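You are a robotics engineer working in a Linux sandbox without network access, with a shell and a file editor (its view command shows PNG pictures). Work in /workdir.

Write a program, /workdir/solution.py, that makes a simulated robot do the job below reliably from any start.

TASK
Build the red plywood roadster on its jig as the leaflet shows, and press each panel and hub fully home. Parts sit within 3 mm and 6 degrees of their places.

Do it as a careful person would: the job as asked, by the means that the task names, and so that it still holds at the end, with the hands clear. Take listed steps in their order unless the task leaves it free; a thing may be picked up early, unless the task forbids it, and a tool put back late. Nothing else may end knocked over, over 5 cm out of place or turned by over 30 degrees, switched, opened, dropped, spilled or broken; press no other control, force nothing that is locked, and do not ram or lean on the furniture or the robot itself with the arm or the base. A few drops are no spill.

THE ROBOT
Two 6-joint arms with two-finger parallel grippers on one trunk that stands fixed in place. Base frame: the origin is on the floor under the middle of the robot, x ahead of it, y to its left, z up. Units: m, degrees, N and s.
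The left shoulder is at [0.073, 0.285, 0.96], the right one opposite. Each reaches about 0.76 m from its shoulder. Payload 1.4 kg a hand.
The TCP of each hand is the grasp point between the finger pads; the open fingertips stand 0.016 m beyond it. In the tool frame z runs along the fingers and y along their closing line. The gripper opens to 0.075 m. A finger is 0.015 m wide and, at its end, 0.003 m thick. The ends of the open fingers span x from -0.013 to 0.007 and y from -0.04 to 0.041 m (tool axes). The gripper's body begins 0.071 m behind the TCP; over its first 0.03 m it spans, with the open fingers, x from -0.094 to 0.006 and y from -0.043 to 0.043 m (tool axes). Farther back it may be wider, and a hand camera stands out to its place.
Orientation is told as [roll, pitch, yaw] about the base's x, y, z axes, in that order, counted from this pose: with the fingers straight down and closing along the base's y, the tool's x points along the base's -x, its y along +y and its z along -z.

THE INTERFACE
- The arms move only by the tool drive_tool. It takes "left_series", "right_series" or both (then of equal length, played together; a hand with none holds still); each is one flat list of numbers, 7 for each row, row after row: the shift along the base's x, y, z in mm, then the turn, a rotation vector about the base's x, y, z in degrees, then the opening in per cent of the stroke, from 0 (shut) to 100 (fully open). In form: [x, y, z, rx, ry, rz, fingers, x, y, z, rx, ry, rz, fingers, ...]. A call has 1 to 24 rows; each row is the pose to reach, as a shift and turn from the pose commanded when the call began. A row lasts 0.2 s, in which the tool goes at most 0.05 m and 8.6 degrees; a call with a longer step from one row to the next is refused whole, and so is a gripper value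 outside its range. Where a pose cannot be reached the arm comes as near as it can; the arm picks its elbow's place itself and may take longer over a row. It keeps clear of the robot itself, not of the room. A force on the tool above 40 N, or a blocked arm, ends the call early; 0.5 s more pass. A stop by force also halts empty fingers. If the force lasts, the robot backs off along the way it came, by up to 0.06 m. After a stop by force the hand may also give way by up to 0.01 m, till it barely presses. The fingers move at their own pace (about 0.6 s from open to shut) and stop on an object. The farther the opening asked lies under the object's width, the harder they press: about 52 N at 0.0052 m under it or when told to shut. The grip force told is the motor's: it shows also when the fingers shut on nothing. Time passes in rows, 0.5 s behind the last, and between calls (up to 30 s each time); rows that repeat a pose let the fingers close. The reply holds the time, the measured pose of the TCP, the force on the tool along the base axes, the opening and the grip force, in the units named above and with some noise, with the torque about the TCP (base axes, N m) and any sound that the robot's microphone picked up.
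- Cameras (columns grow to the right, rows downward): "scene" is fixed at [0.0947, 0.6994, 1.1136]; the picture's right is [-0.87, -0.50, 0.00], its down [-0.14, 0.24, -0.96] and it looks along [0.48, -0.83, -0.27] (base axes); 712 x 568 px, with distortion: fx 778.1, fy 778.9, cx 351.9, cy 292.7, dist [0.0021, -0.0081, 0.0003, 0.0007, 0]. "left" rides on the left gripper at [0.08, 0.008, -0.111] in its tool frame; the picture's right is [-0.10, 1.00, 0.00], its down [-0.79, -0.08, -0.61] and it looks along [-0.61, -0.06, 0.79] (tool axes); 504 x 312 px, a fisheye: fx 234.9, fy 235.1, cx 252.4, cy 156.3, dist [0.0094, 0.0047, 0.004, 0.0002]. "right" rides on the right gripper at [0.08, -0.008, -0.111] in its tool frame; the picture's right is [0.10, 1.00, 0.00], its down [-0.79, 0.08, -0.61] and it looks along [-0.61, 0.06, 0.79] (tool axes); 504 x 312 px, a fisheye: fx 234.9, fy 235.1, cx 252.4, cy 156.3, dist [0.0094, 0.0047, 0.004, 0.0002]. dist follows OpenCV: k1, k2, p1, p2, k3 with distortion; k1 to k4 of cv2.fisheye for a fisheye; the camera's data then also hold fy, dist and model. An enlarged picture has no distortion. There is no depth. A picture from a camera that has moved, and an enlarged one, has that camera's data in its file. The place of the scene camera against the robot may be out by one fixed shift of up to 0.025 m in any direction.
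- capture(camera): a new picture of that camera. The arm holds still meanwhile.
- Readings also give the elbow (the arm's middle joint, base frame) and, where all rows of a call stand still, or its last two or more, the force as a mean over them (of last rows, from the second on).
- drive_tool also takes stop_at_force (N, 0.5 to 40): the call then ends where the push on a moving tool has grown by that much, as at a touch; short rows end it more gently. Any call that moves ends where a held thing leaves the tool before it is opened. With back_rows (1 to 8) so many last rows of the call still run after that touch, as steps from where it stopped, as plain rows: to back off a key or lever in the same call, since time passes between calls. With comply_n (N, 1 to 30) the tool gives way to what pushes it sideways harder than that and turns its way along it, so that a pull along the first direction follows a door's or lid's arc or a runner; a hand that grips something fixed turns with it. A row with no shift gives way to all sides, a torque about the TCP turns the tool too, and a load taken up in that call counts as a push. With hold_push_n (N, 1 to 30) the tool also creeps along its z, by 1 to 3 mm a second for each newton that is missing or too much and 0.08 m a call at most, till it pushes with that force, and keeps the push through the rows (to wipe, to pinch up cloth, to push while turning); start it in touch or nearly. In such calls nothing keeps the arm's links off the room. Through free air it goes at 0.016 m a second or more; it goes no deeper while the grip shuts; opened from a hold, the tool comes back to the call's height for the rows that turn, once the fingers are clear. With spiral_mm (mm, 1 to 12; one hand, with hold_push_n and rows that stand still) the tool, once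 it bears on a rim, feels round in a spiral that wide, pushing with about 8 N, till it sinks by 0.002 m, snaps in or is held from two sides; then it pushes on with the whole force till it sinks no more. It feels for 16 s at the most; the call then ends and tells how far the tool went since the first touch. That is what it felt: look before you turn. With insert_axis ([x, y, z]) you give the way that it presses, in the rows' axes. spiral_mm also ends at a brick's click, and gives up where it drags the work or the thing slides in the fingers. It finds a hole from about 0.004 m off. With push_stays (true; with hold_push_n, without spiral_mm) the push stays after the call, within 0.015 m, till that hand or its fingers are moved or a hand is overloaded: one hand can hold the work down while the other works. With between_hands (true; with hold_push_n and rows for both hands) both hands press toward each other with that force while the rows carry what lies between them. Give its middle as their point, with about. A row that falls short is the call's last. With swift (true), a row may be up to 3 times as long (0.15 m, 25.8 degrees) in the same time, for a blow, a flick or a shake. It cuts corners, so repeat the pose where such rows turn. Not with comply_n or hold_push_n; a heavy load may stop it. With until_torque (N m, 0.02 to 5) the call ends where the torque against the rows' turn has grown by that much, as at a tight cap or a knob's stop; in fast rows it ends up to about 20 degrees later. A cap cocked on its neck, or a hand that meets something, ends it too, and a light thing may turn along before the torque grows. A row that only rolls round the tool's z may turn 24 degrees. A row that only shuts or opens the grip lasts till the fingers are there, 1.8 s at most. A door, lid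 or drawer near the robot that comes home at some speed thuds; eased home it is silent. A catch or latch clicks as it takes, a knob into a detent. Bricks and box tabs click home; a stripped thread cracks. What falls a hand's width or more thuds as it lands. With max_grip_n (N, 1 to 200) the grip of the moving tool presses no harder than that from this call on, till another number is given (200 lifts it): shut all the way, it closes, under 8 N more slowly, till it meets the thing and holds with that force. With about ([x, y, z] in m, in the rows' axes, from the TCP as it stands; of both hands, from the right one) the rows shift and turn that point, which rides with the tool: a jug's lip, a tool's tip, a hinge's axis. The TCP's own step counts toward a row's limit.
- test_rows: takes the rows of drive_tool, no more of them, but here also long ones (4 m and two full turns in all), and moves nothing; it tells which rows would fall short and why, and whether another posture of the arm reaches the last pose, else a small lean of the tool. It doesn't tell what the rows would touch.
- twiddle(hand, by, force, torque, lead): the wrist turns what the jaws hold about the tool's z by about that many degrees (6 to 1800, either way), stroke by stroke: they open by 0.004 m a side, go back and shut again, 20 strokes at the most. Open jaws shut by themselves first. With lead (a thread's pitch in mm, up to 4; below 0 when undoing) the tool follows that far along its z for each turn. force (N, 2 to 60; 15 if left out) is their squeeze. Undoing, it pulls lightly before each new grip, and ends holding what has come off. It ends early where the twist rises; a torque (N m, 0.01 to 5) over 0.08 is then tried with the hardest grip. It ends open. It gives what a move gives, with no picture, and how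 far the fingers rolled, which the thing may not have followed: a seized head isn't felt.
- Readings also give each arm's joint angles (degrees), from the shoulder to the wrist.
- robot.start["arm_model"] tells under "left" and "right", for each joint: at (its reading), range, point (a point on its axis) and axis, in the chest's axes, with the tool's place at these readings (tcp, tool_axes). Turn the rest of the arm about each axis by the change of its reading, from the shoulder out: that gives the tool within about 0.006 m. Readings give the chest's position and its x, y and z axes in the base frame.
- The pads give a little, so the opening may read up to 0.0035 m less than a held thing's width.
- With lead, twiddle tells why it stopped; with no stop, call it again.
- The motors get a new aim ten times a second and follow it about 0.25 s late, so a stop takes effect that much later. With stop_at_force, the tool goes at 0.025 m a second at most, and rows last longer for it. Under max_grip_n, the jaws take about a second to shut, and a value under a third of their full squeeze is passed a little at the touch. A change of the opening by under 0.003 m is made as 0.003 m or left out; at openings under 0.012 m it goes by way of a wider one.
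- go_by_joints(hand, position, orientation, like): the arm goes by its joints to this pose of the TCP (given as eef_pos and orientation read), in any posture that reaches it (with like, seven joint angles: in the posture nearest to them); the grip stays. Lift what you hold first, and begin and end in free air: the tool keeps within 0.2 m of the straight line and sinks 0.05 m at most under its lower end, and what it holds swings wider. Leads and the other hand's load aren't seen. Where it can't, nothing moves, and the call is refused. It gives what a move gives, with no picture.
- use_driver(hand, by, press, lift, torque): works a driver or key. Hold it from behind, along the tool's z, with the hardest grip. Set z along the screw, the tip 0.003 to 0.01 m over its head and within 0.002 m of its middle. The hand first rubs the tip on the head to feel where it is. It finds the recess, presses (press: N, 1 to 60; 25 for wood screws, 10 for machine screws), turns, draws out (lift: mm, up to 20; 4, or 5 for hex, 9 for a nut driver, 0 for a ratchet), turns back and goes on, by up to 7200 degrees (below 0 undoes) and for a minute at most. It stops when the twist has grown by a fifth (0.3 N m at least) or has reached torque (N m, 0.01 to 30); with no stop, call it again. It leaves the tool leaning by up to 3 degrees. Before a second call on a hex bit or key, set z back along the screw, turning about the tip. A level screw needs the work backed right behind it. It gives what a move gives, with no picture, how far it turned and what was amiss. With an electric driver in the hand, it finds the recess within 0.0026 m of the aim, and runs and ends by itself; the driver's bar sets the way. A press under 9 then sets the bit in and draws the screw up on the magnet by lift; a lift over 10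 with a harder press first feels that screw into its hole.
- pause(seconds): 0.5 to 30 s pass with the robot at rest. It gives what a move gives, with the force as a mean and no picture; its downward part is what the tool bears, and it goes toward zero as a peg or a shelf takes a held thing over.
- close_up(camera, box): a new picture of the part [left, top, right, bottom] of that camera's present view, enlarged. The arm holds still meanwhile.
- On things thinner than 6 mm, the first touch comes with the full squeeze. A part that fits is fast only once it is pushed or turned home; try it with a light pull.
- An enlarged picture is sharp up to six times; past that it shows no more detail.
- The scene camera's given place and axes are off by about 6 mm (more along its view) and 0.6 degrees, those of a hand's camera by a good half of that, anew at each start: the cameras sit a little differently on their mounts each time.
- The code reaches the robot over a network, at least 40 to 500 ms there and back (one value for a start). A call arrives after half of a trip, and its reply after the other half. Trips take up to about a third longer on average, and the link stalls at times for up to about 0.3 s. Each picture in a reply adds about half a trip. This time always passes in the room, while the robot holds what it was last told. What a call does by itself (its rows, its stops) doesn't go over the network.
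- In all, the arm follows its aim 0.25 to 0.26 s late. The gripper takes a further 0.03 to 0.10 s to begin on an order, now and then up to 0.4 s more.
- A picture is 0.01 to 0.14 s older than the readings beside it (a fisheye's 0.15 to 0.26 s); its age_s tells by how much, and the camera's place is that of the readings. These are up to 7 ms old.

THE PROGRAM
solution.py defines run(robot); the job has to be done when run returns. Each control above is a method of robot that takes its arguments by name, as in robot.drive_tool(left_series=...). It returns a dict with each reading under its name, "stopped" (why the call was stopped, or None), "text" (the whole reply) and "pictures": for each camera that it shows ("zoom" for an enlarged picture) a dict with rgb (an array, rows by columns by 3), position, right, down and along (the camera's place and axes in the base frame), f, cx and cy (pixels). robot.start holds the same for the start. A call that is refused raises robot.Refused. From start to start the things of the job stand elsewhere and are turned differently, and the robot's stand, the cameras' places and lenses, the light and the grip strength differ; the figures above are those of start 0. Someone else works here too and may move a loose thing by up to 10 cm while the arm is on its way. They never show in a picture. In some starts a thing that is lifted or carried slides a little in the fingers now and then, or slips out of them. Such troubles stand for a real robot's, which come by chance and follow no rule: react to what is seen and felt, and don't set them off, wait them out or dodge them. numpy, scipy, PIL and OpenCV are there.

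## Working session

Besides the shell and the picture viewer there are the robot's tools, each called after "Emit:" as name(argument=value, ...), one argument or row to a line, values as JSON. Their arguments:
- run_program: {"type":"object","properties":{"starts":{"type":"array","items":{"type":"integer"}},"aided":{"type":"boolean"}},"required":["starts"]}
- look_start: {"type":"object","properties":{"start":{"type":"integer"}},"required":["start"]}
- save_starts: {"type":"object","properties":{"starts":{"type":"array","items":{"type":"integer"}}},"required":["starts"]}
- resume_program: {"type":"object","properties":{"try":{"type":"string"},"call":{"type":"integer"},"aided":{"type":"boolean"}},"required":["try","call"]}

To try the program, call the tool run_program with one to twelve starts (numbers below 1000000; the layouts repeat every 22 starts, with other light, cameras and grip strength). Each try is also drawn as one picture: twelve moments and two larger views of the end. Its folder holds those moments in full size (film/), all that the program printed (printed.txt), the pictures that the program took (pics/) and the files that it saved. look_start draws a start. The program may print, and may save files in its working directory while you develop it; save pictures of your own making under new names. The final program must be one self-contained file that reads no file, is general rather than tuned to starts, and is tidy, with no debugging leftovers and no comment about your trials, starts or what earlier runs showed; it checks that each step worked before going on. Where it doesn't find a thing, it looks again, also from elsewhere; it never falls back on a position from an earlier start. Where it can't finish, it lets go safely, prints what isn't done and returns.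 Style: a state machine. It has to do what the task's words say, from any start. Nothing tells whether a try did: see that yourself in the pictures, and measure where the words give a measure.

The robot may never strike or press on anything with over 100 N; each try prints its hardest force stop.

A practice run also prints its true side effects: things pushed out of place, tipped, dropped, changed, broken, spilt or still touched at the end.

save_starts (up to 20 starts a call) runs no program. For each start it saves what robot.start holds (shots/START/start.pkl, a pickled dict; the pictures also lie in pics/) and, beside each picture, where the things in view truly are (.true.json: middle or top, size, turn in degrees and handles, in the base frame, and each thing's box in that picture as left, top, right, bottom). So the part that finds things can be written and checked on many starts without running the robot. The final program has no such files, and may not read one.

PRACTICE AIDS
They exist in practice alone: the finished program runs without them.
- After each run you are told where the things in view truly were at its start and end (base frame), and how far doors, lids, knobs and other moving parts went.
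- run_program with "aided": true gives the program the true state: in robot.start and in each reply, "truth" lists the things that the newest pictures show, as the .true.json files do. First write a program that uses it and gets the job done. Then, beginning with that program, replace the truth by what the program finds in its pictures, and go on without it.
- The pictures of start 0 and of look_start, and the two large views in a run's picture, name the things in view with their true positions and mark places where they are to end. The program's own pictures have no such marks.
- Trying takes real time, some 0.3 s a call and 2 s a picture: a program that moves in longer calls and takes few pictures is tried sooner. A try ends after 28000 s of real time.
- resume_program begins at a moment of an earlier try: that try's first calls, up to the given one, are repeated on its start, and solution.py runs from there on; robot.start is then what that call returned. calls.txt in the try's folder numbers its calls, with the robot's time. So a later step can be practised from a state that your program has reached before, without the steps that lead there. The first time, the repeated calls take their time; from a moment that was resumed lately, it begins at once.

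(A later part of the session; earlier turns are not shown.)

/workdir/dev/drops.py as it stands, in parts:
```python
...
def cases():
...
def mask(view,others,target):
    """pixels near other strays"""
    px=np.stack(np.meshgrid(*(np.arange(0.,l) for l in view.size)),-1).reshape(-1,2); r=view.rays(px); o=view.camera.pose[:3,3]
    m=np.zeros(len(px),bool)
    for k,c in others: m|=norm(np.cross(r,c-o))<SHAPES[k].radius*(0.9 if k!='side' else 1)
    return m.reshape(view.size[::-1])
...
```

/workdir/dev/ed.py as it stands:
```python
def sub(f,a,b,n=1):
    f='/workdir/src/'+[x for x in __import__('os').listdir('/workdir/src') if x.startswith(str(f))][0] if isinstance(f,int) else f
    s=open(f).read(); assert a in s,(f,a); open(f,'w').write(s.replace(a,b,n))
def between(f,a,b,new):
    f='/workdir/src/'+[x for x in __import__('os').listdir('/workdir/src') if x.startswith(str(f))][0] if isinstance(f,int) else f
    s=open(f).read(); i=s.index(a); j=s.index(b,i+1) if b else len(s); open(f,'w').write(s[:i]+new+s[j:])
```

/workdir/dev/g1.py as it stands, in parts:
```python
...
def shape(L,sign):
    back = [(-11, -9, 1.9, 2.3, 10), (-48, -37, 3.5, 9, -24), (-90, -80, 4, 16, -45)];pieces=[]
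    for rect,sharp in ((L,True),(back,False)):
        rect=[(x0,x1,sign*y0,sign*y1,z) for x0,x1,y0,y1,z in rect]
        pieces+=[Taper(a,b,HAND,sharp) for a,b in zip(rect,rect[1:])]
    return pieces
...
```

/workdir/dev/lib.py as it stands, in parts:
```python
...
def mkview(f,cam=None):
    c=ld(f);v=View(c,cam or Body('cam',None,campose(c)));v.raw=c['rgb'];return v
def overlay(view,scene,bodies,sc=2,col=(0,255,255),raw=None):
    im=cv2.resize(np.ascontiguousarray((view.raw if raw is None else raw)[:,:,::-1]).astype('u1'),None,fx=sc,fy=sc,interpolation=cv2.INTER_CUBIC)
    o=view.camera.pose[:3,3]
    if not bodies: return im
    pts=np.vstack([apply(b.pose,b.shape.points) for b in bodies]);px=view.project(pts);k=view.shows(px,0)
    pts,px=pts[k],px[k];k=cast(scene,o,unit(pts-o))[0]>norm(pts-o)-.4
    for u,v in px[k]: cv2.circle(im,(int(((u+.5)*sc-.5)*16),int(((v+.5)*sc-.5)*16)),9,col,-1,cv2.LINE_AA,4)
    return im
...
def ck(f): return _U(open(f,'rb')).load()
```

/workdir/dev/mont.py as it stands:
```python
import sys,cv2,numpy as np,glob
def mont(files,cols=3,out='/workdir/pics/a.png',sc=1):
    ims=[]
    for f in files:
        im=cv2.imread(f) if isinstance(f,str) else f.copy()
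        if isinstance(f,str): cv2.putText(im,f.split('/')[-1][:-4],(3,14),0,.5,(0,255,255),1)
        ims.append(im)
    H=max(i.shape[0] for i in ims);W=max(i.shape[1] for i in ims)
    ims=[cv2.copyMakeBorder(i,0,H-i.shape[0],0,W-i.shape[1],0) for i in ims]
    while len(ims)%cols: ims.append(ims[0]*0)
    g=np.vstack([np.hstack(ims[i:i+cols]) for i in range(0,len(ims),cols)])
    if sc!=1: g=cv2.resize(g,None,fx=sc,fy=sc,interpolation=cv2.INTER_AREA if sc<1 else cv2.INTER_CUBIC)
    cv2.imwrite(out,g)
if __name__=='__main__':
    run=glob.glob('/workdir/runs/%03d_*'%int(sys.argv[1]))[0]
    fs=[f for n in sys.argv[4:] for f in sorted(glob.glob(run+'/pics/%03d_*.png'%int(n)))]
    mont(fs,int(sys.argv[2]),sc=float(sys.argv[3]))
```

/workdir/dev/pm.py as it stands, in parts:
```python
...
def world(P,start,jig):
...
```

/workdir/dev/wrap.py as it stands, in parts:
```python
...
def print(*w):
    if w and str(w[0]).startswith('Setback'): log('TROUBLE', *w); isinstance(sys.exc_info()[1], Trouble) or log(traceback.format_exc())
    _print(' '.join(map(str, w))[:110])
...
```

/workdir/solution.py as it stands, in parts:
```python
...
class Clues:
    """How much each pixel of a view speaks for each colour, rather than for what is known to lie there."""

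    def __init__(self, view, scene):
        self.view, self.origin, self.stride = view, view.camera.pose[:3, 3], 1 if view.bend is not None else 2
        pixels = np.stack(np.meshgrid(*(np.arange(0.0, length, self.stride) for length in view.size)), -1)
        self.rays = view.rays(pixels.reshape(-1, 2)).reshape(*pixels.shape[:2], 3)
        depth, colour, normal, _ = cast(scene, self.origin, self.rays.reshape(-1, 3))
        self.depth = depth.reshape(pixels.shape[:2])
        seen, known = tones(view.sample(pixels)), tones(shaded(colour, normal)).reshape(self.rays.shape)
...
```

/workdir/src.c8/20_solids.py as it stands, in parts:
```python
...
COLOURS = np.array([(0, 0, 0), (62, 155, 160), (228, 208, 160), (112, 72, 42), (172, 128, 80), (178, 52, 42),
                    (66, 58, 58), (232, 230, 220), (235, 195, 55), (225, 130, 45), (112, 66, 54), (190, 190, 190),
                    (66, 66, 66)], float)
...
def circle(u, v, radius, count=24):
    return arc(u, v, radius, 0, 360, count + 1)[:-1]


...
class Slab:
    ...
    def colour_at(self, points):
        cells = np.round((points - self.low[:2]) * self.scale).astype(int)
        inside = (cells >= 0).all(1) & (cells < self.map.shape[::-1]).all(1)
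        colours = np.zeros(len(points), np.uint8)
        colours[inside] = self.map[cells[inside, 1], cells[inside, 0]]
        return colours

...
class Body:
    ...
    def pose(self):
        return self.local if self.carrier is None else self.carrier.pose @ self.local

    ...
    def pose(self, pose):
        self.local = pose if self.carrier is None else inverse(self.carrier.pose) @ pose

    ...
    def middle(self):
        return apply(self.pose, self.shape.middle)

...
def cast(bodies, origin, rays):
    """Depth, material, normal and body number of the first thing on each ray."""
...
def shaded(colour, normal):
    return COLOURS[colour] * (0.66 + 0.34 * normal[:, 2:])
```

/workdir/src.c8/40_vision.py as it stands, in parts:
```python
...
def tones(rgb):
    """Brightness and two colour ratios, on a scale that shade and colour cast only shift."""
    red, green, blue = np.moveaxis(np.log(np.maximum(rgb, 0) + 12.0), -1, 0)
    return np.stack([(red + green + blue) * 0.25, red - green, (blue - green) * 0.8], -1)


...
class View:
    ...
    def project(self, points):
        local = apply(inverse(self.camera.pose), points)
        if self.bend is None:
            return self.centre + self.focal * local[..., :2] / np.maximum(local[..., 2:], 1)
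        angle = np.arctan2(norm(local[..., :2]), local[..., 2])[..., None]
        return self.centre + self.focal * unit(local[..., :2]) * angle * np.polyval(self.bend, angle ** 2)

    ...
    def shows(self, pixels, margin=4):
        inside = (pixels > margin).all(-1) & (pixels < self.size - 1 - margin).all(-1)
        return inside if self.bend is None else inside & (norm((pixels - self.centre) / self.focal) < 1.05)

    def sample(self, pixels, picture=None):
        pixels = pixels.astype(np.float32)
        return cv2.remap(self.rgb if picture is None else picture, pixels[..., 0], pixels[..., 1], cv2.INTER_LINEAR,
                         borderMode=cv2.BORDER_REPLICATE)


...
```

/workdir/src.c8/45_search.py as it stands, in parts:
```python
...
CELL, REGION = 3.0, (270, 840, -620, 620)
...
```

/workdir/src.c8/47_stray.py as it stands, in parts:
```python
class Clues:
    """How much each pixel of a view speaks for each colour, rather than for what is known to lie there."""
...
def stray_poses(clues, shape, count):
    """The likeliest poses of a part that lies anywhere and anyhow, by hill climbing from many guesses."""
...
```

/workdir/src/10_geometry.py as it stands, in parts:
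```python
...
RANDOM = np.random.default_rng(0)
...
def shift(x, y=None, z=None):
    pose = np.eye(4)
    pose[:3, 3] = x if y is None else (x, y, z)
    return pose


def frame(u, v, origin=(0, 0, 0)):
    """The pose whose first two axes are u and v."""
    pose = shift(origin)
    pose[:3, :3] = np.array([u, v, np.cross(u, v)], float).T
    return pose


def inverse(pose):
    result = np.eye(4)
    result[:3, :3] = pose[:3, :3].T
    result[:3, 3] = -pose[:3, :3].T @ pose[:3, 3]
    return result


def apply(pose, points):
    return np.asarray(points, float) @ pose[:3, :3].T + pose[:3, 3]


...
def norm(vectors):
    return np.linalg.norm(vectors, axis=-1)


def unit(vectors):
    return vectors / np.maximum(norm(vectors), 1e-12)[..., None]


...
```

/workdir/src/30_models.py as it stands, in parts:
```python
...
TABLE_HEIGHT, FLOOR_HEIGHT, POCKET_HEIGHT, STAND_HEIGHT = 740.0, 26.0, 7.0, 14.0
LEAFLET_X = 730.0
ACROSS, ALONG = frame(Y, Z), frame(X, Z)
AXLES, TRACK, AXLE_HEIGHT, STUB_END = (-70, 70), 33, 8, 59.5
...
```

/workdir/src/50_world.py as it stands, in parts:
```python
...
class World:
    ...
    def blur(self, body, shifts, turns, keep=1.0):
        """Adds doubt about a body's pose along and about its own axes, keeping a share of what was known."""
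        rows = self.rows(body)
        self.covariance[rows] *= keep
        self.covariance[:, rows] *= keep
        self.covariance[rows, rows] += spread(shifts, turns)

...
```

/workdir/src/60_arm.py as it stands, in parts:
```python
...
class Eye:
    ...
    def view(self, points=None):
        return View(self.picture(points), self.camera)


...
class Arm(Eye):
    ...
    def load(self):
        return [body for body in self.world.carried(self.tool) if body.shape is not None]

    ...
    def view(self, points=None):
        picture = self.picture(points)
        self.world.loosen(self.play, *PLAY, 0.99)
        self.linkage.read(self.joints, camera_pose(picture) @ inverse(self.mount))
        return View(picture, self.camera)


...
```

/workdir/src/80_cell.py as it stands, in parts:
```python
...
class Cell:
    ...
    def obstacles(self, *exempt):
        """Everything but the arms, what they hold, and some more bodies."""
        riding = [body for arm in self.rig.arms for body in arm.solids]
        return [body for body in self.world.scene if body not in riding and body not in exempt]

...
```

View /tmp/m.png

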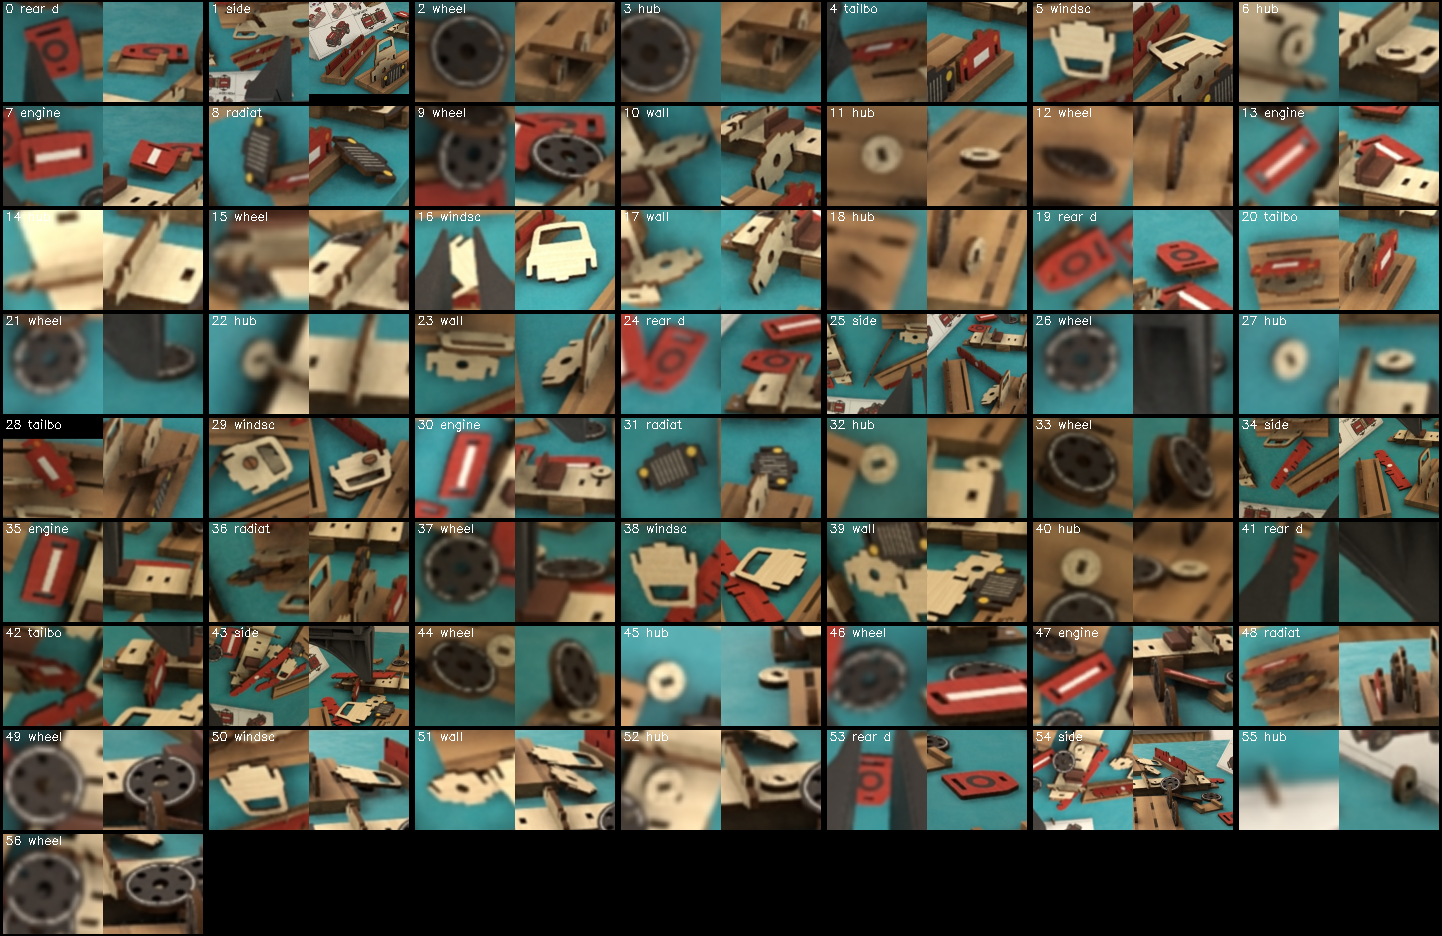

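```bash
cd /workdir/dev; cat > h2.py <<'E'
from drops import *
cs=cases(); sel=[int(a) for a in sys.argv[1:]] or range(len(cs)); res=[]
def tilt_of(part,pose): return np.degrees(np.arccos(np.clip(pose[2,2],-1,1)))
for i in sel:
    fn,kind,c,t,others=cs[i]
    job,views,part,last,truth=ck(fn); t0=time.time()
    clues=[Clues(v,job.world.scene) for v in views]
    for cl in clues:
        m=mask(cl.view,others,c)&~mask(cl.view,[(kind,c)],c)
        cl.worth[m[::cl.stride,::cl.stride]]*=0
    t1=time.time()
    poses=stray_poses(clues,part.shape,8)
    d=[norm(apply(p,part.shape.middle)-c) for p in poses]
    n=[abs((p@part.shape.slabs[0].pose)[2,2]) for p in poses]
    k=[j for j,x in enumerate(d) if x<12]
    res.append(k[0] if k else 99)
    print(i,kind[:6],c.round(),'t',t['tilt'],'rank',k[:1],'d',np.round(d[:4]),'lean',np.degrees(np.arccos(n[:4])).round(),'%.0f+%.0fs'%(t1-t0,time.time()-t1),flush=True)
res=np.array(res); print('first',(res==0).sum(),'top8',(res<8).sum(),'of',len(res))
E
python3 h2.py
```

```text
0 rear d [ 547. -288.  743.] t 0 rank [] d [274. 271. 279. 272.] lean [20. 22. 27. 14.] 1+1s
1 side [580. 188. 767.] t 0 rank [] d [ 12. 332. 311. 223.] lean [69. 20. 38. 23.] 1+1s
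2 wheel [ 372. -207.  769.] t 158 rank [] d [365. 366. 371. 372.] lean [53. 53. 49. 51.] 1+1s
3 hub [ 373. -186.  760.] t 90 rank [] d [361. 360. 349. 347.] lean [50. 51. 49. 50.] 1+1s
4 tailbo [420. 140. 776.] t 4 rank [] d [377. 345. 378. 346.] lean [74. 24. 55. 29.] 1+1s
5 windsc [531. 163. 755.] t 90 rank [] d [326. 271. 326. 289.] lean [50. 54. 57. 62.] 1+1s
6 hub [418. -26. 769.] t 180 rank [] d [319. 318. 318. 320.] lean [57. 56. 56. 56.] 1+1s
7 engine [ 551. -215.  755.] t 166 rank [0] d [2. 7. 3. 5.] lean [16. 14. 10. 12.] 1+1s
8 radiat [379.  86. 754.] t 109 rank [] d [386. 386. 366. 385.] lean [55. 59. 55. 56.] 1+1s
9 wheel [ 499. -208.  751.] t 18 rank [] d [224. 236. 233. 238.] lean [56. 59. 57. 58.] 1+1s
10 wall [501.  28. 770.] t 16 rank [] d [266. 263. 263. 263.] lean [58. 58. 60. 60.] 1+1s
11 hub [ 424. -271.  759.] t 0 rank [] d [322. 321. 321. 321.] lean [58. 56. 57. 56.] 1+1s
12 wheel [434. -76. 775.] t 90 rank [] d [313. 324. 320. 336.] lean [52. 59. 56. 56.] 2+1s
13 engine [555.  -2. 743.] t 0 rank [0] d [ 9.  9.  9. 10.] lean [1. 2. 1. 2.] 2+1s
14 hub [444.  59. 753.] t 90 rank [] d [285. 288. 282. 283.] lean [53. 53. 53. 52.] 1+1s
15 wheel [616.  31. 743.] t 180 rank [] d [126. 124. 163. 163.] lean [54. 57. 53. 55.] 1+1s
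16 windsc [585. 324. 752.] t 71 rank [] d [293.  14.  14. 378.] lean [54. 18. 21. 53.] 1+1s
17 wall [559. 167. 775.] t 30 rank [] d [203. 182. 283. 278.] lean [55. 51. 52. 54.] 2+1s
18 hub [408. -62. 769.] t 90 rank [] d [332. 356. 364. 357.] lean [54. 52. 52. 75.] 1+1s
19 rear d [600. -87. 757.] t 0 rank [0] d [ 6. 10.  7.  9.] lean [4. 4. 7. 8.] 1+1s
20 tailbo [417. 279. 787.] t 0 rank [] d [455. 457. 456. 456.] lean [32. 48. 30. 26.] 1+1s
21 wheel [ 467. -140.  743.] t 0 rank [] d [229. 257. 237. 239.] lean [53. 53. 52. 53.] 1+1s
22 hub [392.   5. 743.] t 0 rank [] d [340. 338. 354. 342.] lean [51. 52. 51. 51.] 1+1s
23 wall [442. 336. 752.] t 69 rank [] d [540. 541. 538. 544.] lean [53. 52. 54. 50.] 1+1s
24 rear d [573. -54. 743.] t 0 rank [0] d [ 6.  6. 10.] lean [2. 0. 3.] 1+1s
25 side [513. 202. 760.] t 0 rank [] d [390. 374. 375. 395.] lean [20. 21. 20.  9.] 1+1s
26 wheel [ 500. -255.  743.] t 0 rank [] d [245. 254. 206. 246.] lean [53. 54. 51. 52.] 1+1s
27 hub [374. -53. 743.] t 0 rank [] d [349. 364. 347. 361.] lean [52. 52. 52. 53.] 1+1s
28 tailbo [348. 366. 778.] t 48 rank [] d [593. 592. 594. 596.] lean [28. 38. 24. 35.] 1+1s
29 windsc [447. 326. 761.] t 84 rank [] d [520. 524. 520. 519.] lean [54. 55. 52. 52.] 1+1s
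30 engine [476. -27. 743.] t 0 rank [] d [239. 248. 247. 228.] lean [22. 22. 21.  9.] 1+1s
31 radiat [355. 192. 743.] t 90 rank [] d [461. 466. 465. 467.] lean [50. 54. 53. 52.] 1+1s
32 hub [ 356. -192.  743.] t 0 rank [] d [370. 368. 363. 365.] lean [54. 53. 53. 54.] 1+1s
33 wheel [ 413. -284.  780.] t 54 rank [] d [345. 348. 347. 344.] lean [56. 54. 53. 54.] 1+1s
34 side [539.  89. 743.] t 90 rank [0] d [8. 4. 7. 7.] lean [0. 1. 3. 0.] 1+1s
35 engine [ 449. -171.  743.] t 0 rank [1] d [270.   6.   4. 265.] lean [20.  1.  2. 23.] 1+1s
36 radiat [382.  65. 787.] t 0 rank [] d [365. 372. 363. 371.] lean [57. 51. 53. 53.] 1+1s
37 wheel [ 484. -216.  747.] t 172 rank [] d [261. 262. 258. 258.] lean [54. 53. 53. 56.] 1+1s
38 windsc [492.  71. 748.] t 89 rank [] d [287. 284. 280. 284.] lean [61. 56. 59. 55.] 1+1s
39 wall [448.  -4. 743.] t 90 rank [] d [291. 290. 287. 289.] lean [51. 54. 54. 55.] 1+1s
40 hub [ 372. -290.  759.] t 0 rank [] d [382. 393. 386. 400.] lean [53. 54. 53. 52.] 1+1s
41 rear d [ 616. -344.  743.] t 0 rank [7] d [191. 188. 199. 211.] lean [28. 25. 35. 34.] 1+1s
42 tailbo [513. -31. 770.] t 16 rank [] d [231. 216. 227. 248.] lean [16. 57. 86. 48.] 1+1s
43 side [510. -73. 794.] t 95 rank [] d [161. 233. 162. 175.] lean [ 1. 17.  1.  2.] 1+1s
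44 wheel [ 408. -356.  782.] t 63 rank [] d [406. 409. 405. 408.] lean [56. 56. 53. 53.] 1+1s
45 hub [ 373. -153.  743.] t 0 rank [1] d [366.   6.   5.   6.] lean [56. 10.  9. 11.] 1+1s
46 wheel [ 593. -186.  743.] t 0 rank [0] d [ 7.  9. 10.  7.] lean [3. 2. 5. 3.] 1+1s
47 engine [ 520. -195.  754.] t 160 rank [0] d [ 7.  4.  9. 11.] lean [17. 16. 19. 17.] 1+1s
48 radiat [396. 125. 787.] t 0 rank [] d [358. 353. 400. 401.] lean [58. 46. 58. 57.] 1+1s
49 wheel [ 499. -143.  773.] t 155 rank [3] d [279. 271. 280.   8.] lean [60. 54. 58. 25.] 1+1s
50 windsc [492. 151. 750.] t 101 rank [] d [15. 15. 12. 15.] lean [ 9.  9.  7. 12.] 2+1s
51 wall [484.  60. 753.] t 113 rank [0] d [8. 8. 8. 8.] lean [19. 20. 21. 11.] 1+1s
52 hub [ 464. -112.  769.] t 180 rank [] d [267. 296. 316. 313.] lean [56. 66. 57. 56.] 1+1s
53 rear d [ 619. -318.  743.] t 0 rank [2] d [12. 12.  9.  7.] lean [3. 2. 1. 1.] 1+1s
54 side [575. -44. 743.] t 90 rank [0] d [11.  7.  7.  5.] lean [1. 1. 3. 6.] 1+1s
55 hub [740. -72. 753.] t 90 rank [] d [ 32. 169. 170. 170.] lean [58. 59. 59. 59.] 1+1s
56 wheel [ 469. -151.  774.] t 16 rank [0] d [ 8.  7.  8. 14.] lean [31. 24. 34. 29.] 1+1s
first 10 top8 15 of 57
```

```bash
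cd /workdir; cp src/47_stray.py dev/old_stray.txt; cat > src/47_stray.py <<'E'
def unlikeness(seen, expected):
    """How far tones lie from expected ones, which shade may have darkened."""
    gap = seen - expected
    gap[..., 0] = 0.5 * (gap[..., 0] - gap[..., 0].clip(-0.15, 0))
    return norm(gap)


class Clues:
    """How much each pixel of a view speaks for each colour, rather than for what is known to lie there."""

    def __init__(self, view, scene):
        self.view, self.origin, self.stride = view, view.camera.pose[:3, 3], 1 if view.bend is not None else 2
        pixels = np.stack(np.meshgrid(*(np.arange(0.0, length, self.stride) for length in view.size)), -1)
        self.rays = view.rays(pixels.reshape(-1, 2)).reshape(*pixels.shape[:2], 3)
        depth, colour, normal, _ = cast(scene, self.origin, self.rays.reshape(-1, 3))
        self.depth = np.minimum(depth, 2000).reshape(pixels.shape[:2])
        seen, known = tones(view.sample(pixels)), tones(shaded(colour, normal)).reshape(self.rays.shape)
        colour = colour.reshape(self.depth.shape)
        valid = view.shows(pixels) & ~np.isin(colour, (NOTHING, HAND))
        valid &= self.origin[0] + self.rays[..., 0] * self.depth < LEAFLET_X
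        table = np.argwhere(valid & ((seen[..., 1] < -0.35) | (colour != TABLE)))[:, ::-1]
        self.worth = np.zeros((*colour.shape, len(COLOURS)))
        if len(table):
            valid &= cv2.fillConvexPoly(np.zeros(valid.shape, np.uint8), cv2.convexHull(table), 1) > 0
            seen -= np.median((seen - known)[valid], 0)
            odd = np.min([unlikeness(seen, np.roll(known, step, (0, 1)))
                          for step in itertools.product((-1, 0, 1), repeat=2)], 0)
            unlike = unlikeness(seen[:, :, None], tones(0.92 * COLOURS))
            self.worth = np.clip((odd[..., None] - unlike) / 0.2, -1, 1) * valid[..., None]

    def spots(self, colours, count):
        """Random points over the surfaces where some colours show that do not belong there."""
        odds = np.maximum(cv2.blur(self.worth[..., colours].max(-1), (5, 5)), 0).ravel() ** 2 + 1e-12
        chosen = RANDOM.choice(odds.size, count, p=odds / odds.sum())
        depths = self.depth.ravel()[chosen] - 3 - RANDOM.exponential(10, count)
        return self.origin + self.rays.reshape(-1, 3)[chosen] * depths[:, None]

    def score(self, points, areas, colours):
        """How well coloured patches, each a point and the vector of its area, fit the view."""
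        cells = np.clip(np.round(self.view.project(points) / self.stride), 0, np.array(self.depth.shape[::-1]) - 1)
        columns, rows = np.moveaxis(cells.astype(int), -1, 0)
        rays = points - self.origin
        lengths = norm(rays)
        facing = np.maximum(-np.sum(rays * areas, -1), 0) / lengths * (lengths < self.depth[rows, columns] + 3)
        return np.sum(self.worth[rows, columns, colours] * facing, 1) / np.sqrt(facing.sum(1) + 0.1)


class Relief:
    """The height of whatever is known, over each spot of the table."""

    def __init__(self, scene):
        grid = np.stack(np.meshgrid(np.arange(200.0, 800, CELL), np.arange(-700.0, 700, CELL), indexing="ij"), -1)
        self.corner, self.last, high = grid[0, 0], np.array(grid.shape[:2]) - 1, 1e5
        rays = np.c_[grid.reshape(-1, 2), np.full(grid[..., 0].size, TABLE_HEIGHT - high)]
        depth = cast(scene, high * Z, unit(rays))[0]
        self.heights = (high + depth * unit(rays)[:, 2]).reshape(grid.shape[:2])

    def gaps(self, points):
        cells = np.clip(np.round((points[..., :2] - self.corner) / CELL), 0, self.last).astype(int)
        return points[..., 2] - self.heights[cells[..., 0], cells[..., 1]]


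def patches(slab):
    """Points on the faces and the rim of a slab, counted from its middle, with their shares of area and colours."""
    spots = RANDOM.uniform(slab.low[:2], slab.high[:2], (400, 2))
    colours = slab.colour_at(spots)
    area = np.prod((slab.high - slab.low)[:2]) * np.mean(colours > 0)
    spots, colours, ring = spots[colours > 0][:70], colours[colours > 0][:70], len(slab.rings[0])
    run = np.r_[0, np.cumsum(norm(slab.runs[:ring]))]
    marks = (np.arange(50) + 0.5) / 50 * run[-1]
    edges = np.searchsorted(run, marks) - 1
    rim = slab.starts[edges] + (marks - run[edges])[:, None] * unit(slab.runs[edges])
    points = np.c_[np.vstack([spots, spots, rim]), np.r_[np.repeat((1, -1), 70), np.resize((0.4, -0.4), 50)] * slab.half]
    areas = np.vstack([np.repeat((Z, -Z), 70, 0) / 70,
                       np.c_[slab.normals[edges], 0 * marks] * 2 * slab.half * run[-1] / 50 / area])
    return points - (slab.low + slab.high) / 2, areas, np.r_[colours, colours, [slab.rim] * 50]


def stray_poses(clues, relief, shape, near, reach):
    """The likeliest poses of a part that lies anyhow within about some reach of a point, the best first.
    They are found by hill climbing from many guesses."""
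    slab = shape.slabs[0]
    points, areas, colours = patches(slab)

    def scores(spots, turns):
        axes = turns.as_matrix().transpose(0, 2, 1)
        placed = spots[:, None] + points @ axes
        gaps = relief.gaps(placed)
        fit = sum(clue.score(placed, areas @ axes, colours) for clue in clues)
        return (fit - 0.02 * np.maximum(gaps.min(1) - 2, 0) - 0.05 * np.clip(-gaps - 2, 0, 10).mean(1)
                - 0.2 * (norm(spots[:, :2] - near[:2]) / reach) ** 2)

    spots = np.vstack([clue.spots([slab.face, slab.rim], 1500) for clue in clues])
    tilts = RANDOM.uniform(-70, 110, len(spots)).clip(0, 90) + RANDOM.choice((0, 180), len(spots))
    yaws = RANDOM.uniform(0, 360, (2, len(spots)))
    turns = Rotation.from_euler("zxz", np.c_[yaws[0], tilts, yaws[1]], degrees=True)
    best = np.argsort(-scores(spots, turns))[:150]
    for size in np.geomspace(1, 0.05, 26):
        spots, turns = np.repeat(spots[best], 10, 0), turns[np.repeat(best, 10)]
        steps = size * RANDOM.normal(size=(len(spots), 6)) * (RANDOM.random((len(spots), 6)) < 0.5)
        steps[::10] = 0
        spots, turns = spots + 0.35 * shape.radius * steps[:, :3], Rotation.from_rotvec(0.6 * steps[:, 3:]) * turns
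        values = scores(spots, turns)
        best = np.arange(0, len(spots), 10) + values.reshape(-1, 10).argmax(1)
        best = best[np.argsort(-values[best])][:int(50 + 100 * size)]
    centring = shift(-(slab.low + slab.high) / 2) @ inverse(slab.pose)
    stray_poses.values = values[best]
    return [frame(*turns[index].as_matrix().T[:2], spots[index]) @ centring for index in best[values[best] > 0.1]]
E
cd dev; cat > h2.py <<'E'
from drops import *
cs=cases(); sel=[int(a) for a in sys.argv[1:]] or range(len(cs)); res=[]
for i in sel:
    fn,kind,c,t,others=cs[i]
    job,views,part,last,truth=ck(fn); t0=time.time()
    clues=[Clues(v,job.world.scene) for v in views]
    for cl in clues:
        m=mask(cl.view,others,c)&~mask(cl.view,[(kind,c)],c)
        cl.worth[m[::cl.stride,::cl.stride]]*=0
    rel=Relief(job.obstacles())
    t1=time.time()
    poses=stray_poses(clues,rel,part.shape,apply(last,part.shape.middle),250)
    ms=[apply(p,part.shape.middle) for p in poses]; g=[]
    for j,m in enumerate(ms):
        if all(norm(m-ms[k])>30 for k in g): g.append(j)
    d=[norm(ms[j]-c) for j in g]
    n=[abs((poses[j]@part.shape.slabs[0].pose)[2,2]) for j in g]
    k=[j for j,x in enumerate(d) if x<20]
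    res.append(k[0] if k else 99)
    if res[-1] or os.environ.get('V'): print(i,kind[:6],c.round(),'t',t['tilt'],'rank',k[:1],'d',np.round(d[:4]),'v',stray_poses.values[g][:4],'lean',np.degrees(np.arccos(n[:2])).round(),'%.0f+%.0fs'%(t1-t0,time.time()-t1),flush=True)
res=np.array(res); print('first',(res==0).sum(),'top3',(res<3).sum(),'of',len(res))
E
python3 h2.py
```

```text
2 wheel [ 372. -207.  769.] t 158 rank [] d [339. 355. 181. 333.] v [0.87 0.82 0.82 0.81] lean [73. 78.] 1+2s
3 hub [ 373. -186.  760.] t 90 rank [] d [192.] v [2.01] lean [47.] 1+2s
6 hub [418. -26. 769.] t 180 rank [] d [304.] v [2.36] lean [49.] 1+2s
11 hub [ 424. -271.  759.] t 0 rank [] d [308.] v [2.3] lean [55.] 2+2s
14 hub [444.  59. 753.] t 90 rank [] d [177.] v [0.72] lean [76.] 1+2s
18 hub [408. -62. 769.] t 90 rank [1] d [179.  12. 227.] v [0.62 0.57 0.52] lean [70. 90.] 2+2s
21 wheel [ 467. -140.  743.] t 0 rank [] d [210. 214.] v [2.41 2.31] lean [44. 42.] 1+2s
22 hub [392.   5. 743.] t 0 rank [] d [316.] v [2.52] lean [50.] 1+2s
23 wall [442. 336. 752.] t 69 rank [] d [494. 548. 522. 474.] v [2.03 2.02 1.98 1.98] lean [54. 48.] 1+2s
26 wheel [ 500. -255.  743.] t 0 rank [] d [191. 210.] v [2.49 2.33] lean [48. 33.] 1+2s
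27 hub [374. -53. 743.] t 0 rank [] d [312.] v [2.47] lean [51.] 1+2s
28 tailbo [348. 366. 778.] t 48 rank [] d [598. 564.] v [0.79 0.74] lean [28. 30.] 1+2s
31 radiat [355. 192. 743.] t 90 rank [] d [439. 469. 427.] v [2.05 2.   1.89] lean [49. 52.] 1+2s
32 hub [ 356. -192.  743.] t 0 rank [] d [343.] v [2.31] lean [61.] 1+2s
33 wheel [ 413. -284.  780.] t 54 rank [] d [304. 315.] v [1.49 1.33] lean [78. 72.] 1+2s
36 radiat [382.  65. 787.] t 0 rank [] d [383.] v [1.22] lean [82.] 1+2s
40 hub [ 372. -290.  759.] t 0 rank [] d [349.] v [2.27] lean [61.] 1+2s
43 side [510. -73. 794.] t 95 rank [] d [ 57. 163.  65.  95.] v [0.66 0.56 0.54 0.52] lean [71. 13.] 2+2s
44 wheel [ 408. -356.  782.] t 63 rank [] d [384. 364.] v [1.07 0.87] lean [27. 69.] 1+2s
48 radiat [396. 125. 787.] t 0 rank [] d [34.] v [0.62] lean [27.] 1+2s
52 hub [ 464. -112.  769.] t 180 rank [] d [ 98. 181. 206. 154.] v [0.75 0.55 0.49 0.49] lean [13. 52.] 1+2s
55 hub [740. -72. 753.] t 90 rank [] d [419. 371. 482. 457.] v [0.7  0.68 0.67 0.66] lean [56.  7.] 1+2s
first 35 top3 36 of 57
```

```bash
cd /workdir/dev; cat > h3.py <<'E'
from drops import *
cs=cases(); ims=[]
for i in map(int,sys.argv[1:]):
    fn,kind,c,t,others=cs[i]
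    job,views,part,last,truth=ck(fn)
    clues=[Clues(v,job.world.scene) for v in views]
    for cl in clues:
        m=mask(cl.view,others,c)&~mask(cl.view,[(kind,c)],c)
        cl.worth[m[::cl.stride,::cl.stride]]*=0
    poses=stray_poses(clues,Relief(job.obstacles()),part.shape,apply(last,part.shape.middle),250)
    part.pose=poses[0]; print(i,fn[-22:],part.middle.round(),c)
    row=[]
    for cl in clues:
        v=cl.view; im=overlay(v,job.world.scene,[part],1,raw=np.clip(v.rgb,0,255))
        w=cv2.resize(cl.worth[...,part.shape.slabs[0].face].astype('f4'),tuple(v.size)); im=im.astype('f4'); im[...,0]+=np.maximum(w,0)*200;im[...,2]+=np.maximum(w,0)*200; im[w==0]*=.6
        im=np.clip(im,0,255).astype('u1'); cv2.circle(im,tuple(v.project(c).astype(int).tolist()),18,(0,255,0),1)
        row.append(cv2.resize(im,(int(312*v.size[0]/v.size[1]),312)))
    ims.append(np.hstack(row))
cv2.imwrite('/tmp/m.png',np.vstack(ims))
print([ (t['name'],t['centre'],t['size']) for t in truth if 'leaf' in t['name'] or 'sheet' in t['name']][:1], set(t['name'] for t in truth))
E
python3 h3.py 22 2 32
```

```text
22 9_start17/drop0128.pkl [ 684. -109.  753.] [392.   5. 743.]
2 39_start0/drop0424.pkl [ 703. -136.  747.] [ 372. -207.  769.]
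32 39_start3/drop0069.pkl [ 697. -161.  752.] [ 356. -192.  743.]
[] {'black road wheel', 'black radiator', 'red rear deck', 'red tailboard', 'big windscreen', 'red body side', 'striped engine cover', 'pale cross wall', 'pale hub'}
```

View /tmp/m.png

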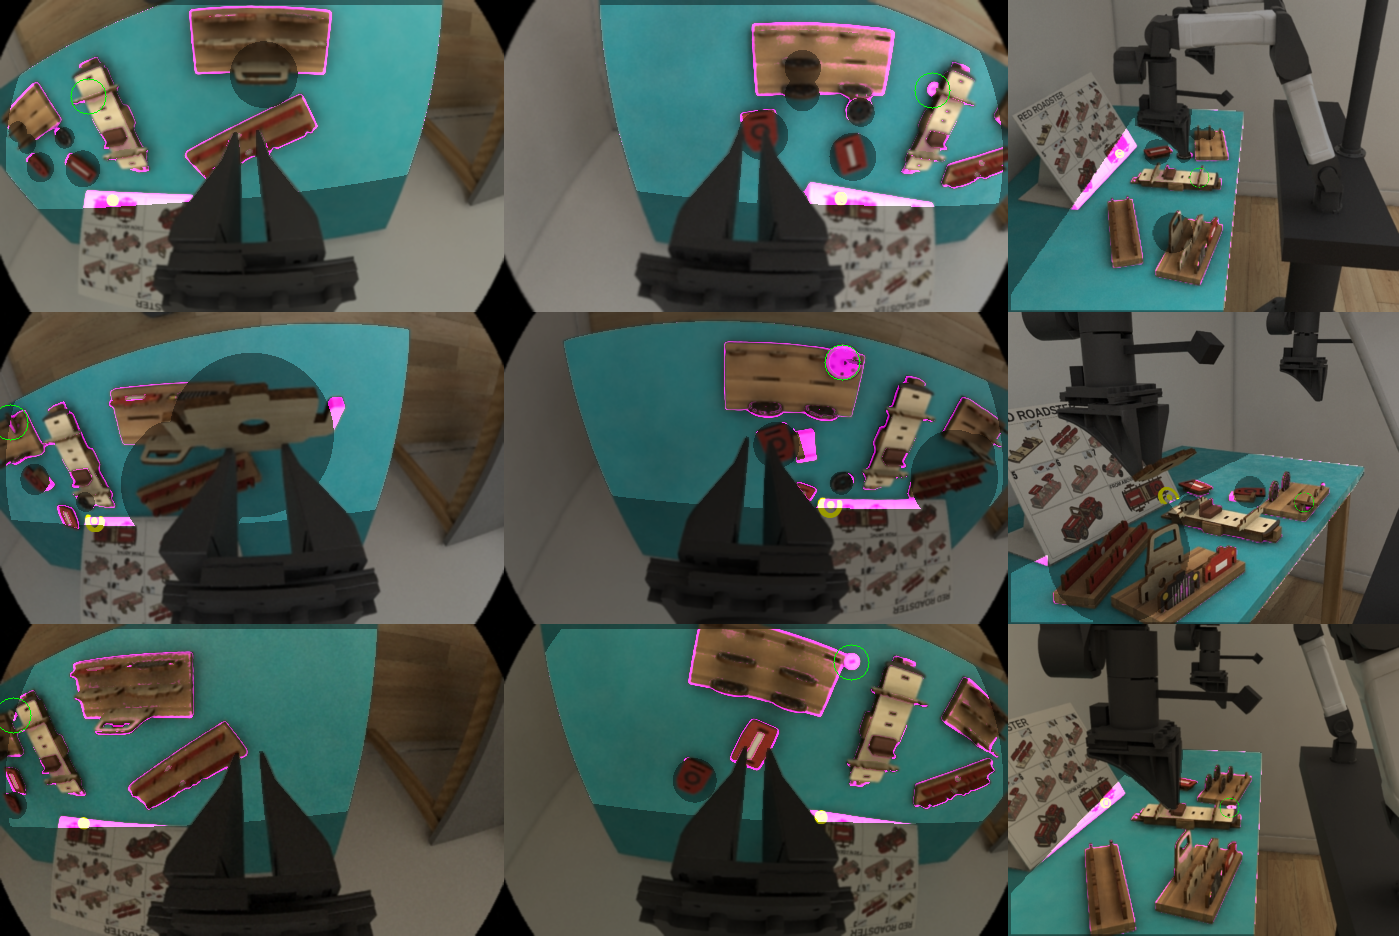

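```bash
cd /workdir/dev; cat > h4.py <<'E'
from lib import *
L=pickle.load(open('layouts.pkl','rb'))
for n in range(22):
    fs=glob.glob(f'/workdir/shots/{n}/pics/000_*.png')
    if not fs: print(n,'none'); continue
    out=[]
    jig=L[n]['jig'][:3,3] if 'jig' in L[n] else None
    for f in fs:
        v=mkview(f); xs,ys=np.arange(600,950,3.),np.arange(-400,400,3.)
        P=np.stack(np.meshgrid(xs,ys,[740],indexing='ij'),-1)[:,:,0]; px=v.project(P); t=tones(v.sample(px)); ok=v.shows(px)
        cl=ok&(t[...,1]<-.35)
        if cl.sum()<500: continue
        w=ok&(abs(t[...,1])<.12)&(abs(t[...,2])<.12)&(t[...,0]>np.median(t[cl][:,0])+.2)
        w=cv2.morphologyEx(w.astype('u1'),cv2.MORPH_OPEN,np.ones((3,9)))
        k,lab,st,_=cv2.connectedComponentsWithStats(w)
        if k<2: continue
        j=1+st[1:,4].argmax(); r=st[j,1]; cols=np.flatnonzero((lab[r:r+6]==j).any(0))
        out.append((f[-9:-4],round(xs[r]-jig[0]),round(ys[cols[0]]-jig[1]),round(ys[cols[-1]]-jig[1])))
    print(n,jig[:2].round(),out)
E
python3 h4.py
```

```text
Traceback (most recent call last):
  File "/workdir/dev/h4.py", line 18, in <module>
    out.append((f[-9:-4],round(xs[r]-jig[0]),round(ys[cols[0]]-jig[1]),round(ys[cols[-1]]-jig[1])))
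                                     ~~~^^^
TypeError: 'NoneType' object is not subscriptable
```

```bash
cd /workdir/dev; cat fake.py; python3 -c "
import pickle;L=pickle.load(open('layouts.pkl','rb'));print(type(L),L[0].keys() if hasattr(L[0],'keys') else L[0])"; ls ../shots
```

```text
from lib import *
LAY=pickle.load(open('/workdir/dev/layouts.pkl','rb'))
class FakeRobot:
    def __init__(s,n): s.start=pickle.load(open(f'/workdir/shots/{n}/start.pkl','rb'))
def fakejob(n,upto=0):
    job=Job(FakeRobot(n));W=job.world;R=dict(LAY[n])
    R['jig']=R['chassis']@shift(0,0,-26);R['cover stand']=R['engine cover']@shift(0,0,-17);R['deck stand']=R['rear deck']@shift(0,0,-17)
    for k in POCKETS: job.found[k]=job.suppose(k,R[k])
    job.car,=W.carried(job.found['jig']);job.stubs=W.add(Body('stubs',None,carrier=job.car))
    for a in job.rig.arms: setq(a,REST)
    for pl in job.places[:upto]: build(job,pl)
    return job
def setq(a,q):
    a.joints=a.aim=q;a.in_step=True;a.linkage.read(q,forward(a.side,q))
    for limb,pose in zip(a.limbs,links(a.side,q)[2:]): limb.local=pose
def build(job,pl,p=None):
    p=p or [p for h in job.found.values() for p in job.world.carried(h) if p.name==pl.kind][0];p.carrier=job.stubs if pl.level else job.car;p.local=pl.poses[0];job.built[pl]=p;return p
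def tilt(T): return np.degrees(np.arccos(-T[2,2]))
<class 'dict'> dict_keys(['side rack', 'panel rack', 'wheel rack', 'engine cover', 'rear deck', 'chassis'])
0
1
10
11
12
13
14
15
16
17
18
19
2
20
21
3
34
4
5
56
6
7
8
9
```

```bash
cd /workdir/dev; sed -i "s/jig=L\[n\]\['jig'\]\[:3,3\] if 'jig' in L\[n\] else None/jig=L[n]['chassis'][:3,3]/" h4.py; python3 h4.py
```

```text
0 [508. -51.] [('scene', 182, -184, 269), ('_left', 230, -133, 221), ('right', 137, -1, 257)]
1 [508. 100.] [('scene', 278, -257, 166), ('_left', 266, -170, 160), ('right', 266, -221, -14)]
2 [558. 100.] [('scene', 216, -164, 76), ('_left', 183, -80, 97), ('right', 183, -86, -8)]
3 [ 458. -101.] [('_left', 376, 181, 268), ('right', 478, -89, 4)]
4 [509.  98.] [('scene', 250, -252, 156), ('_left', 208, -138, 162), ('right', 259, -213, -3)]
5 [508. -99.] [('scene', 275, 98, 284), ('_left', 233, -100, 32), ('right', 269, -151, 44)]
6 [558.  -1.] [('scene', 213, -12, 258), ('_left', 324, -129, 0), ('right', 225, 84, 192)]
7 [558.   0.] [('scene', 204, 35, 173), ('_left', 273, -124, -40), ('right', 285, -115, -19)]
8 [ 508. -100.] [('scene', 218, 222, 330), ('_left', 356, -192, -162), ('right', 344, 483, 498)]
9 [509.  99.] [('scene', 217, 5, 107), ('_left', 214, -19, 101), ('right', 397, -109, 20)]
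10 [507.  -0.] [('scene', 93, 122, 290), ('_left', 168, -121, -7), ('right', 243, 32, 284)]
11 [458. -50.] [('scene', 220, -287, 145), ('_left', 199, -95, 103), ('right', 199, -323, -29)]
12 [508.   1.] [('scene', 221, -107, 106), ('_left', 206, -80, 64), ('right', 209, -266, 58)]
13 [508. 100.] [('scene', 224, -167, 250), ('_left', 209, -29, 169), ('right', 224, -119, 205)]
14 [508.  48.] [('scene', 230, 119, 320), ('_left', 317, -121, 56), ('right', 263, -160, 47)]
15 [508. 100.] [('scene', 194, -248, -176), ('_left', 158, -239, -158), ('right', 212, -77, 1)]
16 [508. -99.] [('scene', 215, 59, 185), ('_left', 197, -37, 122), ('right', 302, -151, 14)]
17 [458.  48.] [('scene', 211, -271, -109), ('_left', 262, -124, 65), ('right', 253, -46, 83)]
18 [558.  -1.] [('scene', 150, -177, -15), ('_left', 216, -105, 78), ('right', 231, -6, 204)]
19 [ 558. -101.] [('scene', 204, 172, 316), ('_left', 258, -164, -26), ('right', 267, 280, 349)]
20 [508.   0.] [('_left', 251, 221, 263), ('right', 323, -178, -58)]
21 [508.   1.] [('scene', 143, 22, 154), ('_left', 149, -71, -2), ('right', 122, -56, 19)]
```

```bash
cd /workdir/dev; cat > _e.py <<'E'
from ed import *
sub(47,'''    """How much each pixel of a view speaks for each colour, rather than for what is known to lie there."""

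    def __init__(self, view, scene):''','''    """How much each pixel of a view speaks for each colour, rather than for what is known to lie there.
    Nothing counts beyond some x, where the leaflet stands."""

    def __init__(self, view, scene, far):''')
sub(47,'< LEAFLET_X','< far')
sub(30,'LEAFLET_X = 730.0\n','')
E
python3 _e.py; sed -i "s/Clues(v,job.world.scene)/Clues(v,job.world.scene,max(665,job.car.pose[0,3]+170))/" h2.py h3.py; python3 h2.py
```

```text
3 hub [ 373. -186.  760.] t 90 rank [] d [193.] v [2.02] lean [30.] 1+2s
6 hub [418. -26. 769.] t 180 rank [] d [242.] v [1.92] lean [39.] 2+2s
14 hub [444.  59. 753.] t 90 rank [] d [176. 180.] v [0.71 0.67] lean [76. 62.] 2+2s
18 hub [408. -62. 769.] t 90 rank [2] d [182. 216.  19.] v [0.61 0.55 0.54] lean [69. 57.] 2+2s
20 tailbo [417. 279. 787.] t 0 rank [] d [21. 43.] v [0.52 0.22] lean [71. 68.] 2+2s
22 hub [392.   5. 743.] t 0 rank [] d [316.] v [1.49] lean [80.] 1+2s
25 side [513. 202. 760.] t 0 rank [2] d [20. 57. 17. 54.] v [1.4  1.12 0.93 0.78] lean [86. 85.] 1+2s
40 hub [ 372. -290.  759.] t 0 rank [1] d [153.   4.] v [1.34 1.34] lean [7. 6.] 2+2s
48 radiat [396. 125. 787.] t 0 rank [] d [46.] v [0.61] lean [8.] 1+2s
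52 hub [ 464. -112.  769.] t 180 rank [] d [101. 156. 183. 205.] v [0.73 0.55 0.54 0.53] lean [13. 65.] 1+2s
55 hub [740. -72. 753.] t 90 rank [] d [484. 372. 417. 456.] v [0.77 0.71 0.68 0.66] lean [56. 10.] 2+2s
first 46 top3 49 of 57
```

```bash
cd /workdir/dev; python3 h3.py 6 22 52
```

```text
6 39_start0/drop0564.pkl [ 559. -217.  749.] [418. -26. 769.]
22 9_start17/drop0128.pkl [ 653. -182.  746.] [392.   5. 743.]
52 39_start5/drop0450.pkl [ 379. -160.  746.] [ 464. -112.  769.]
[] {'red body side', 'striped engine cover', 'red tailboard', 'pale cross wall', 'red rear deck', 'big windscreen', 'pale hub', 'black road wheel', 'black radiator'}
```

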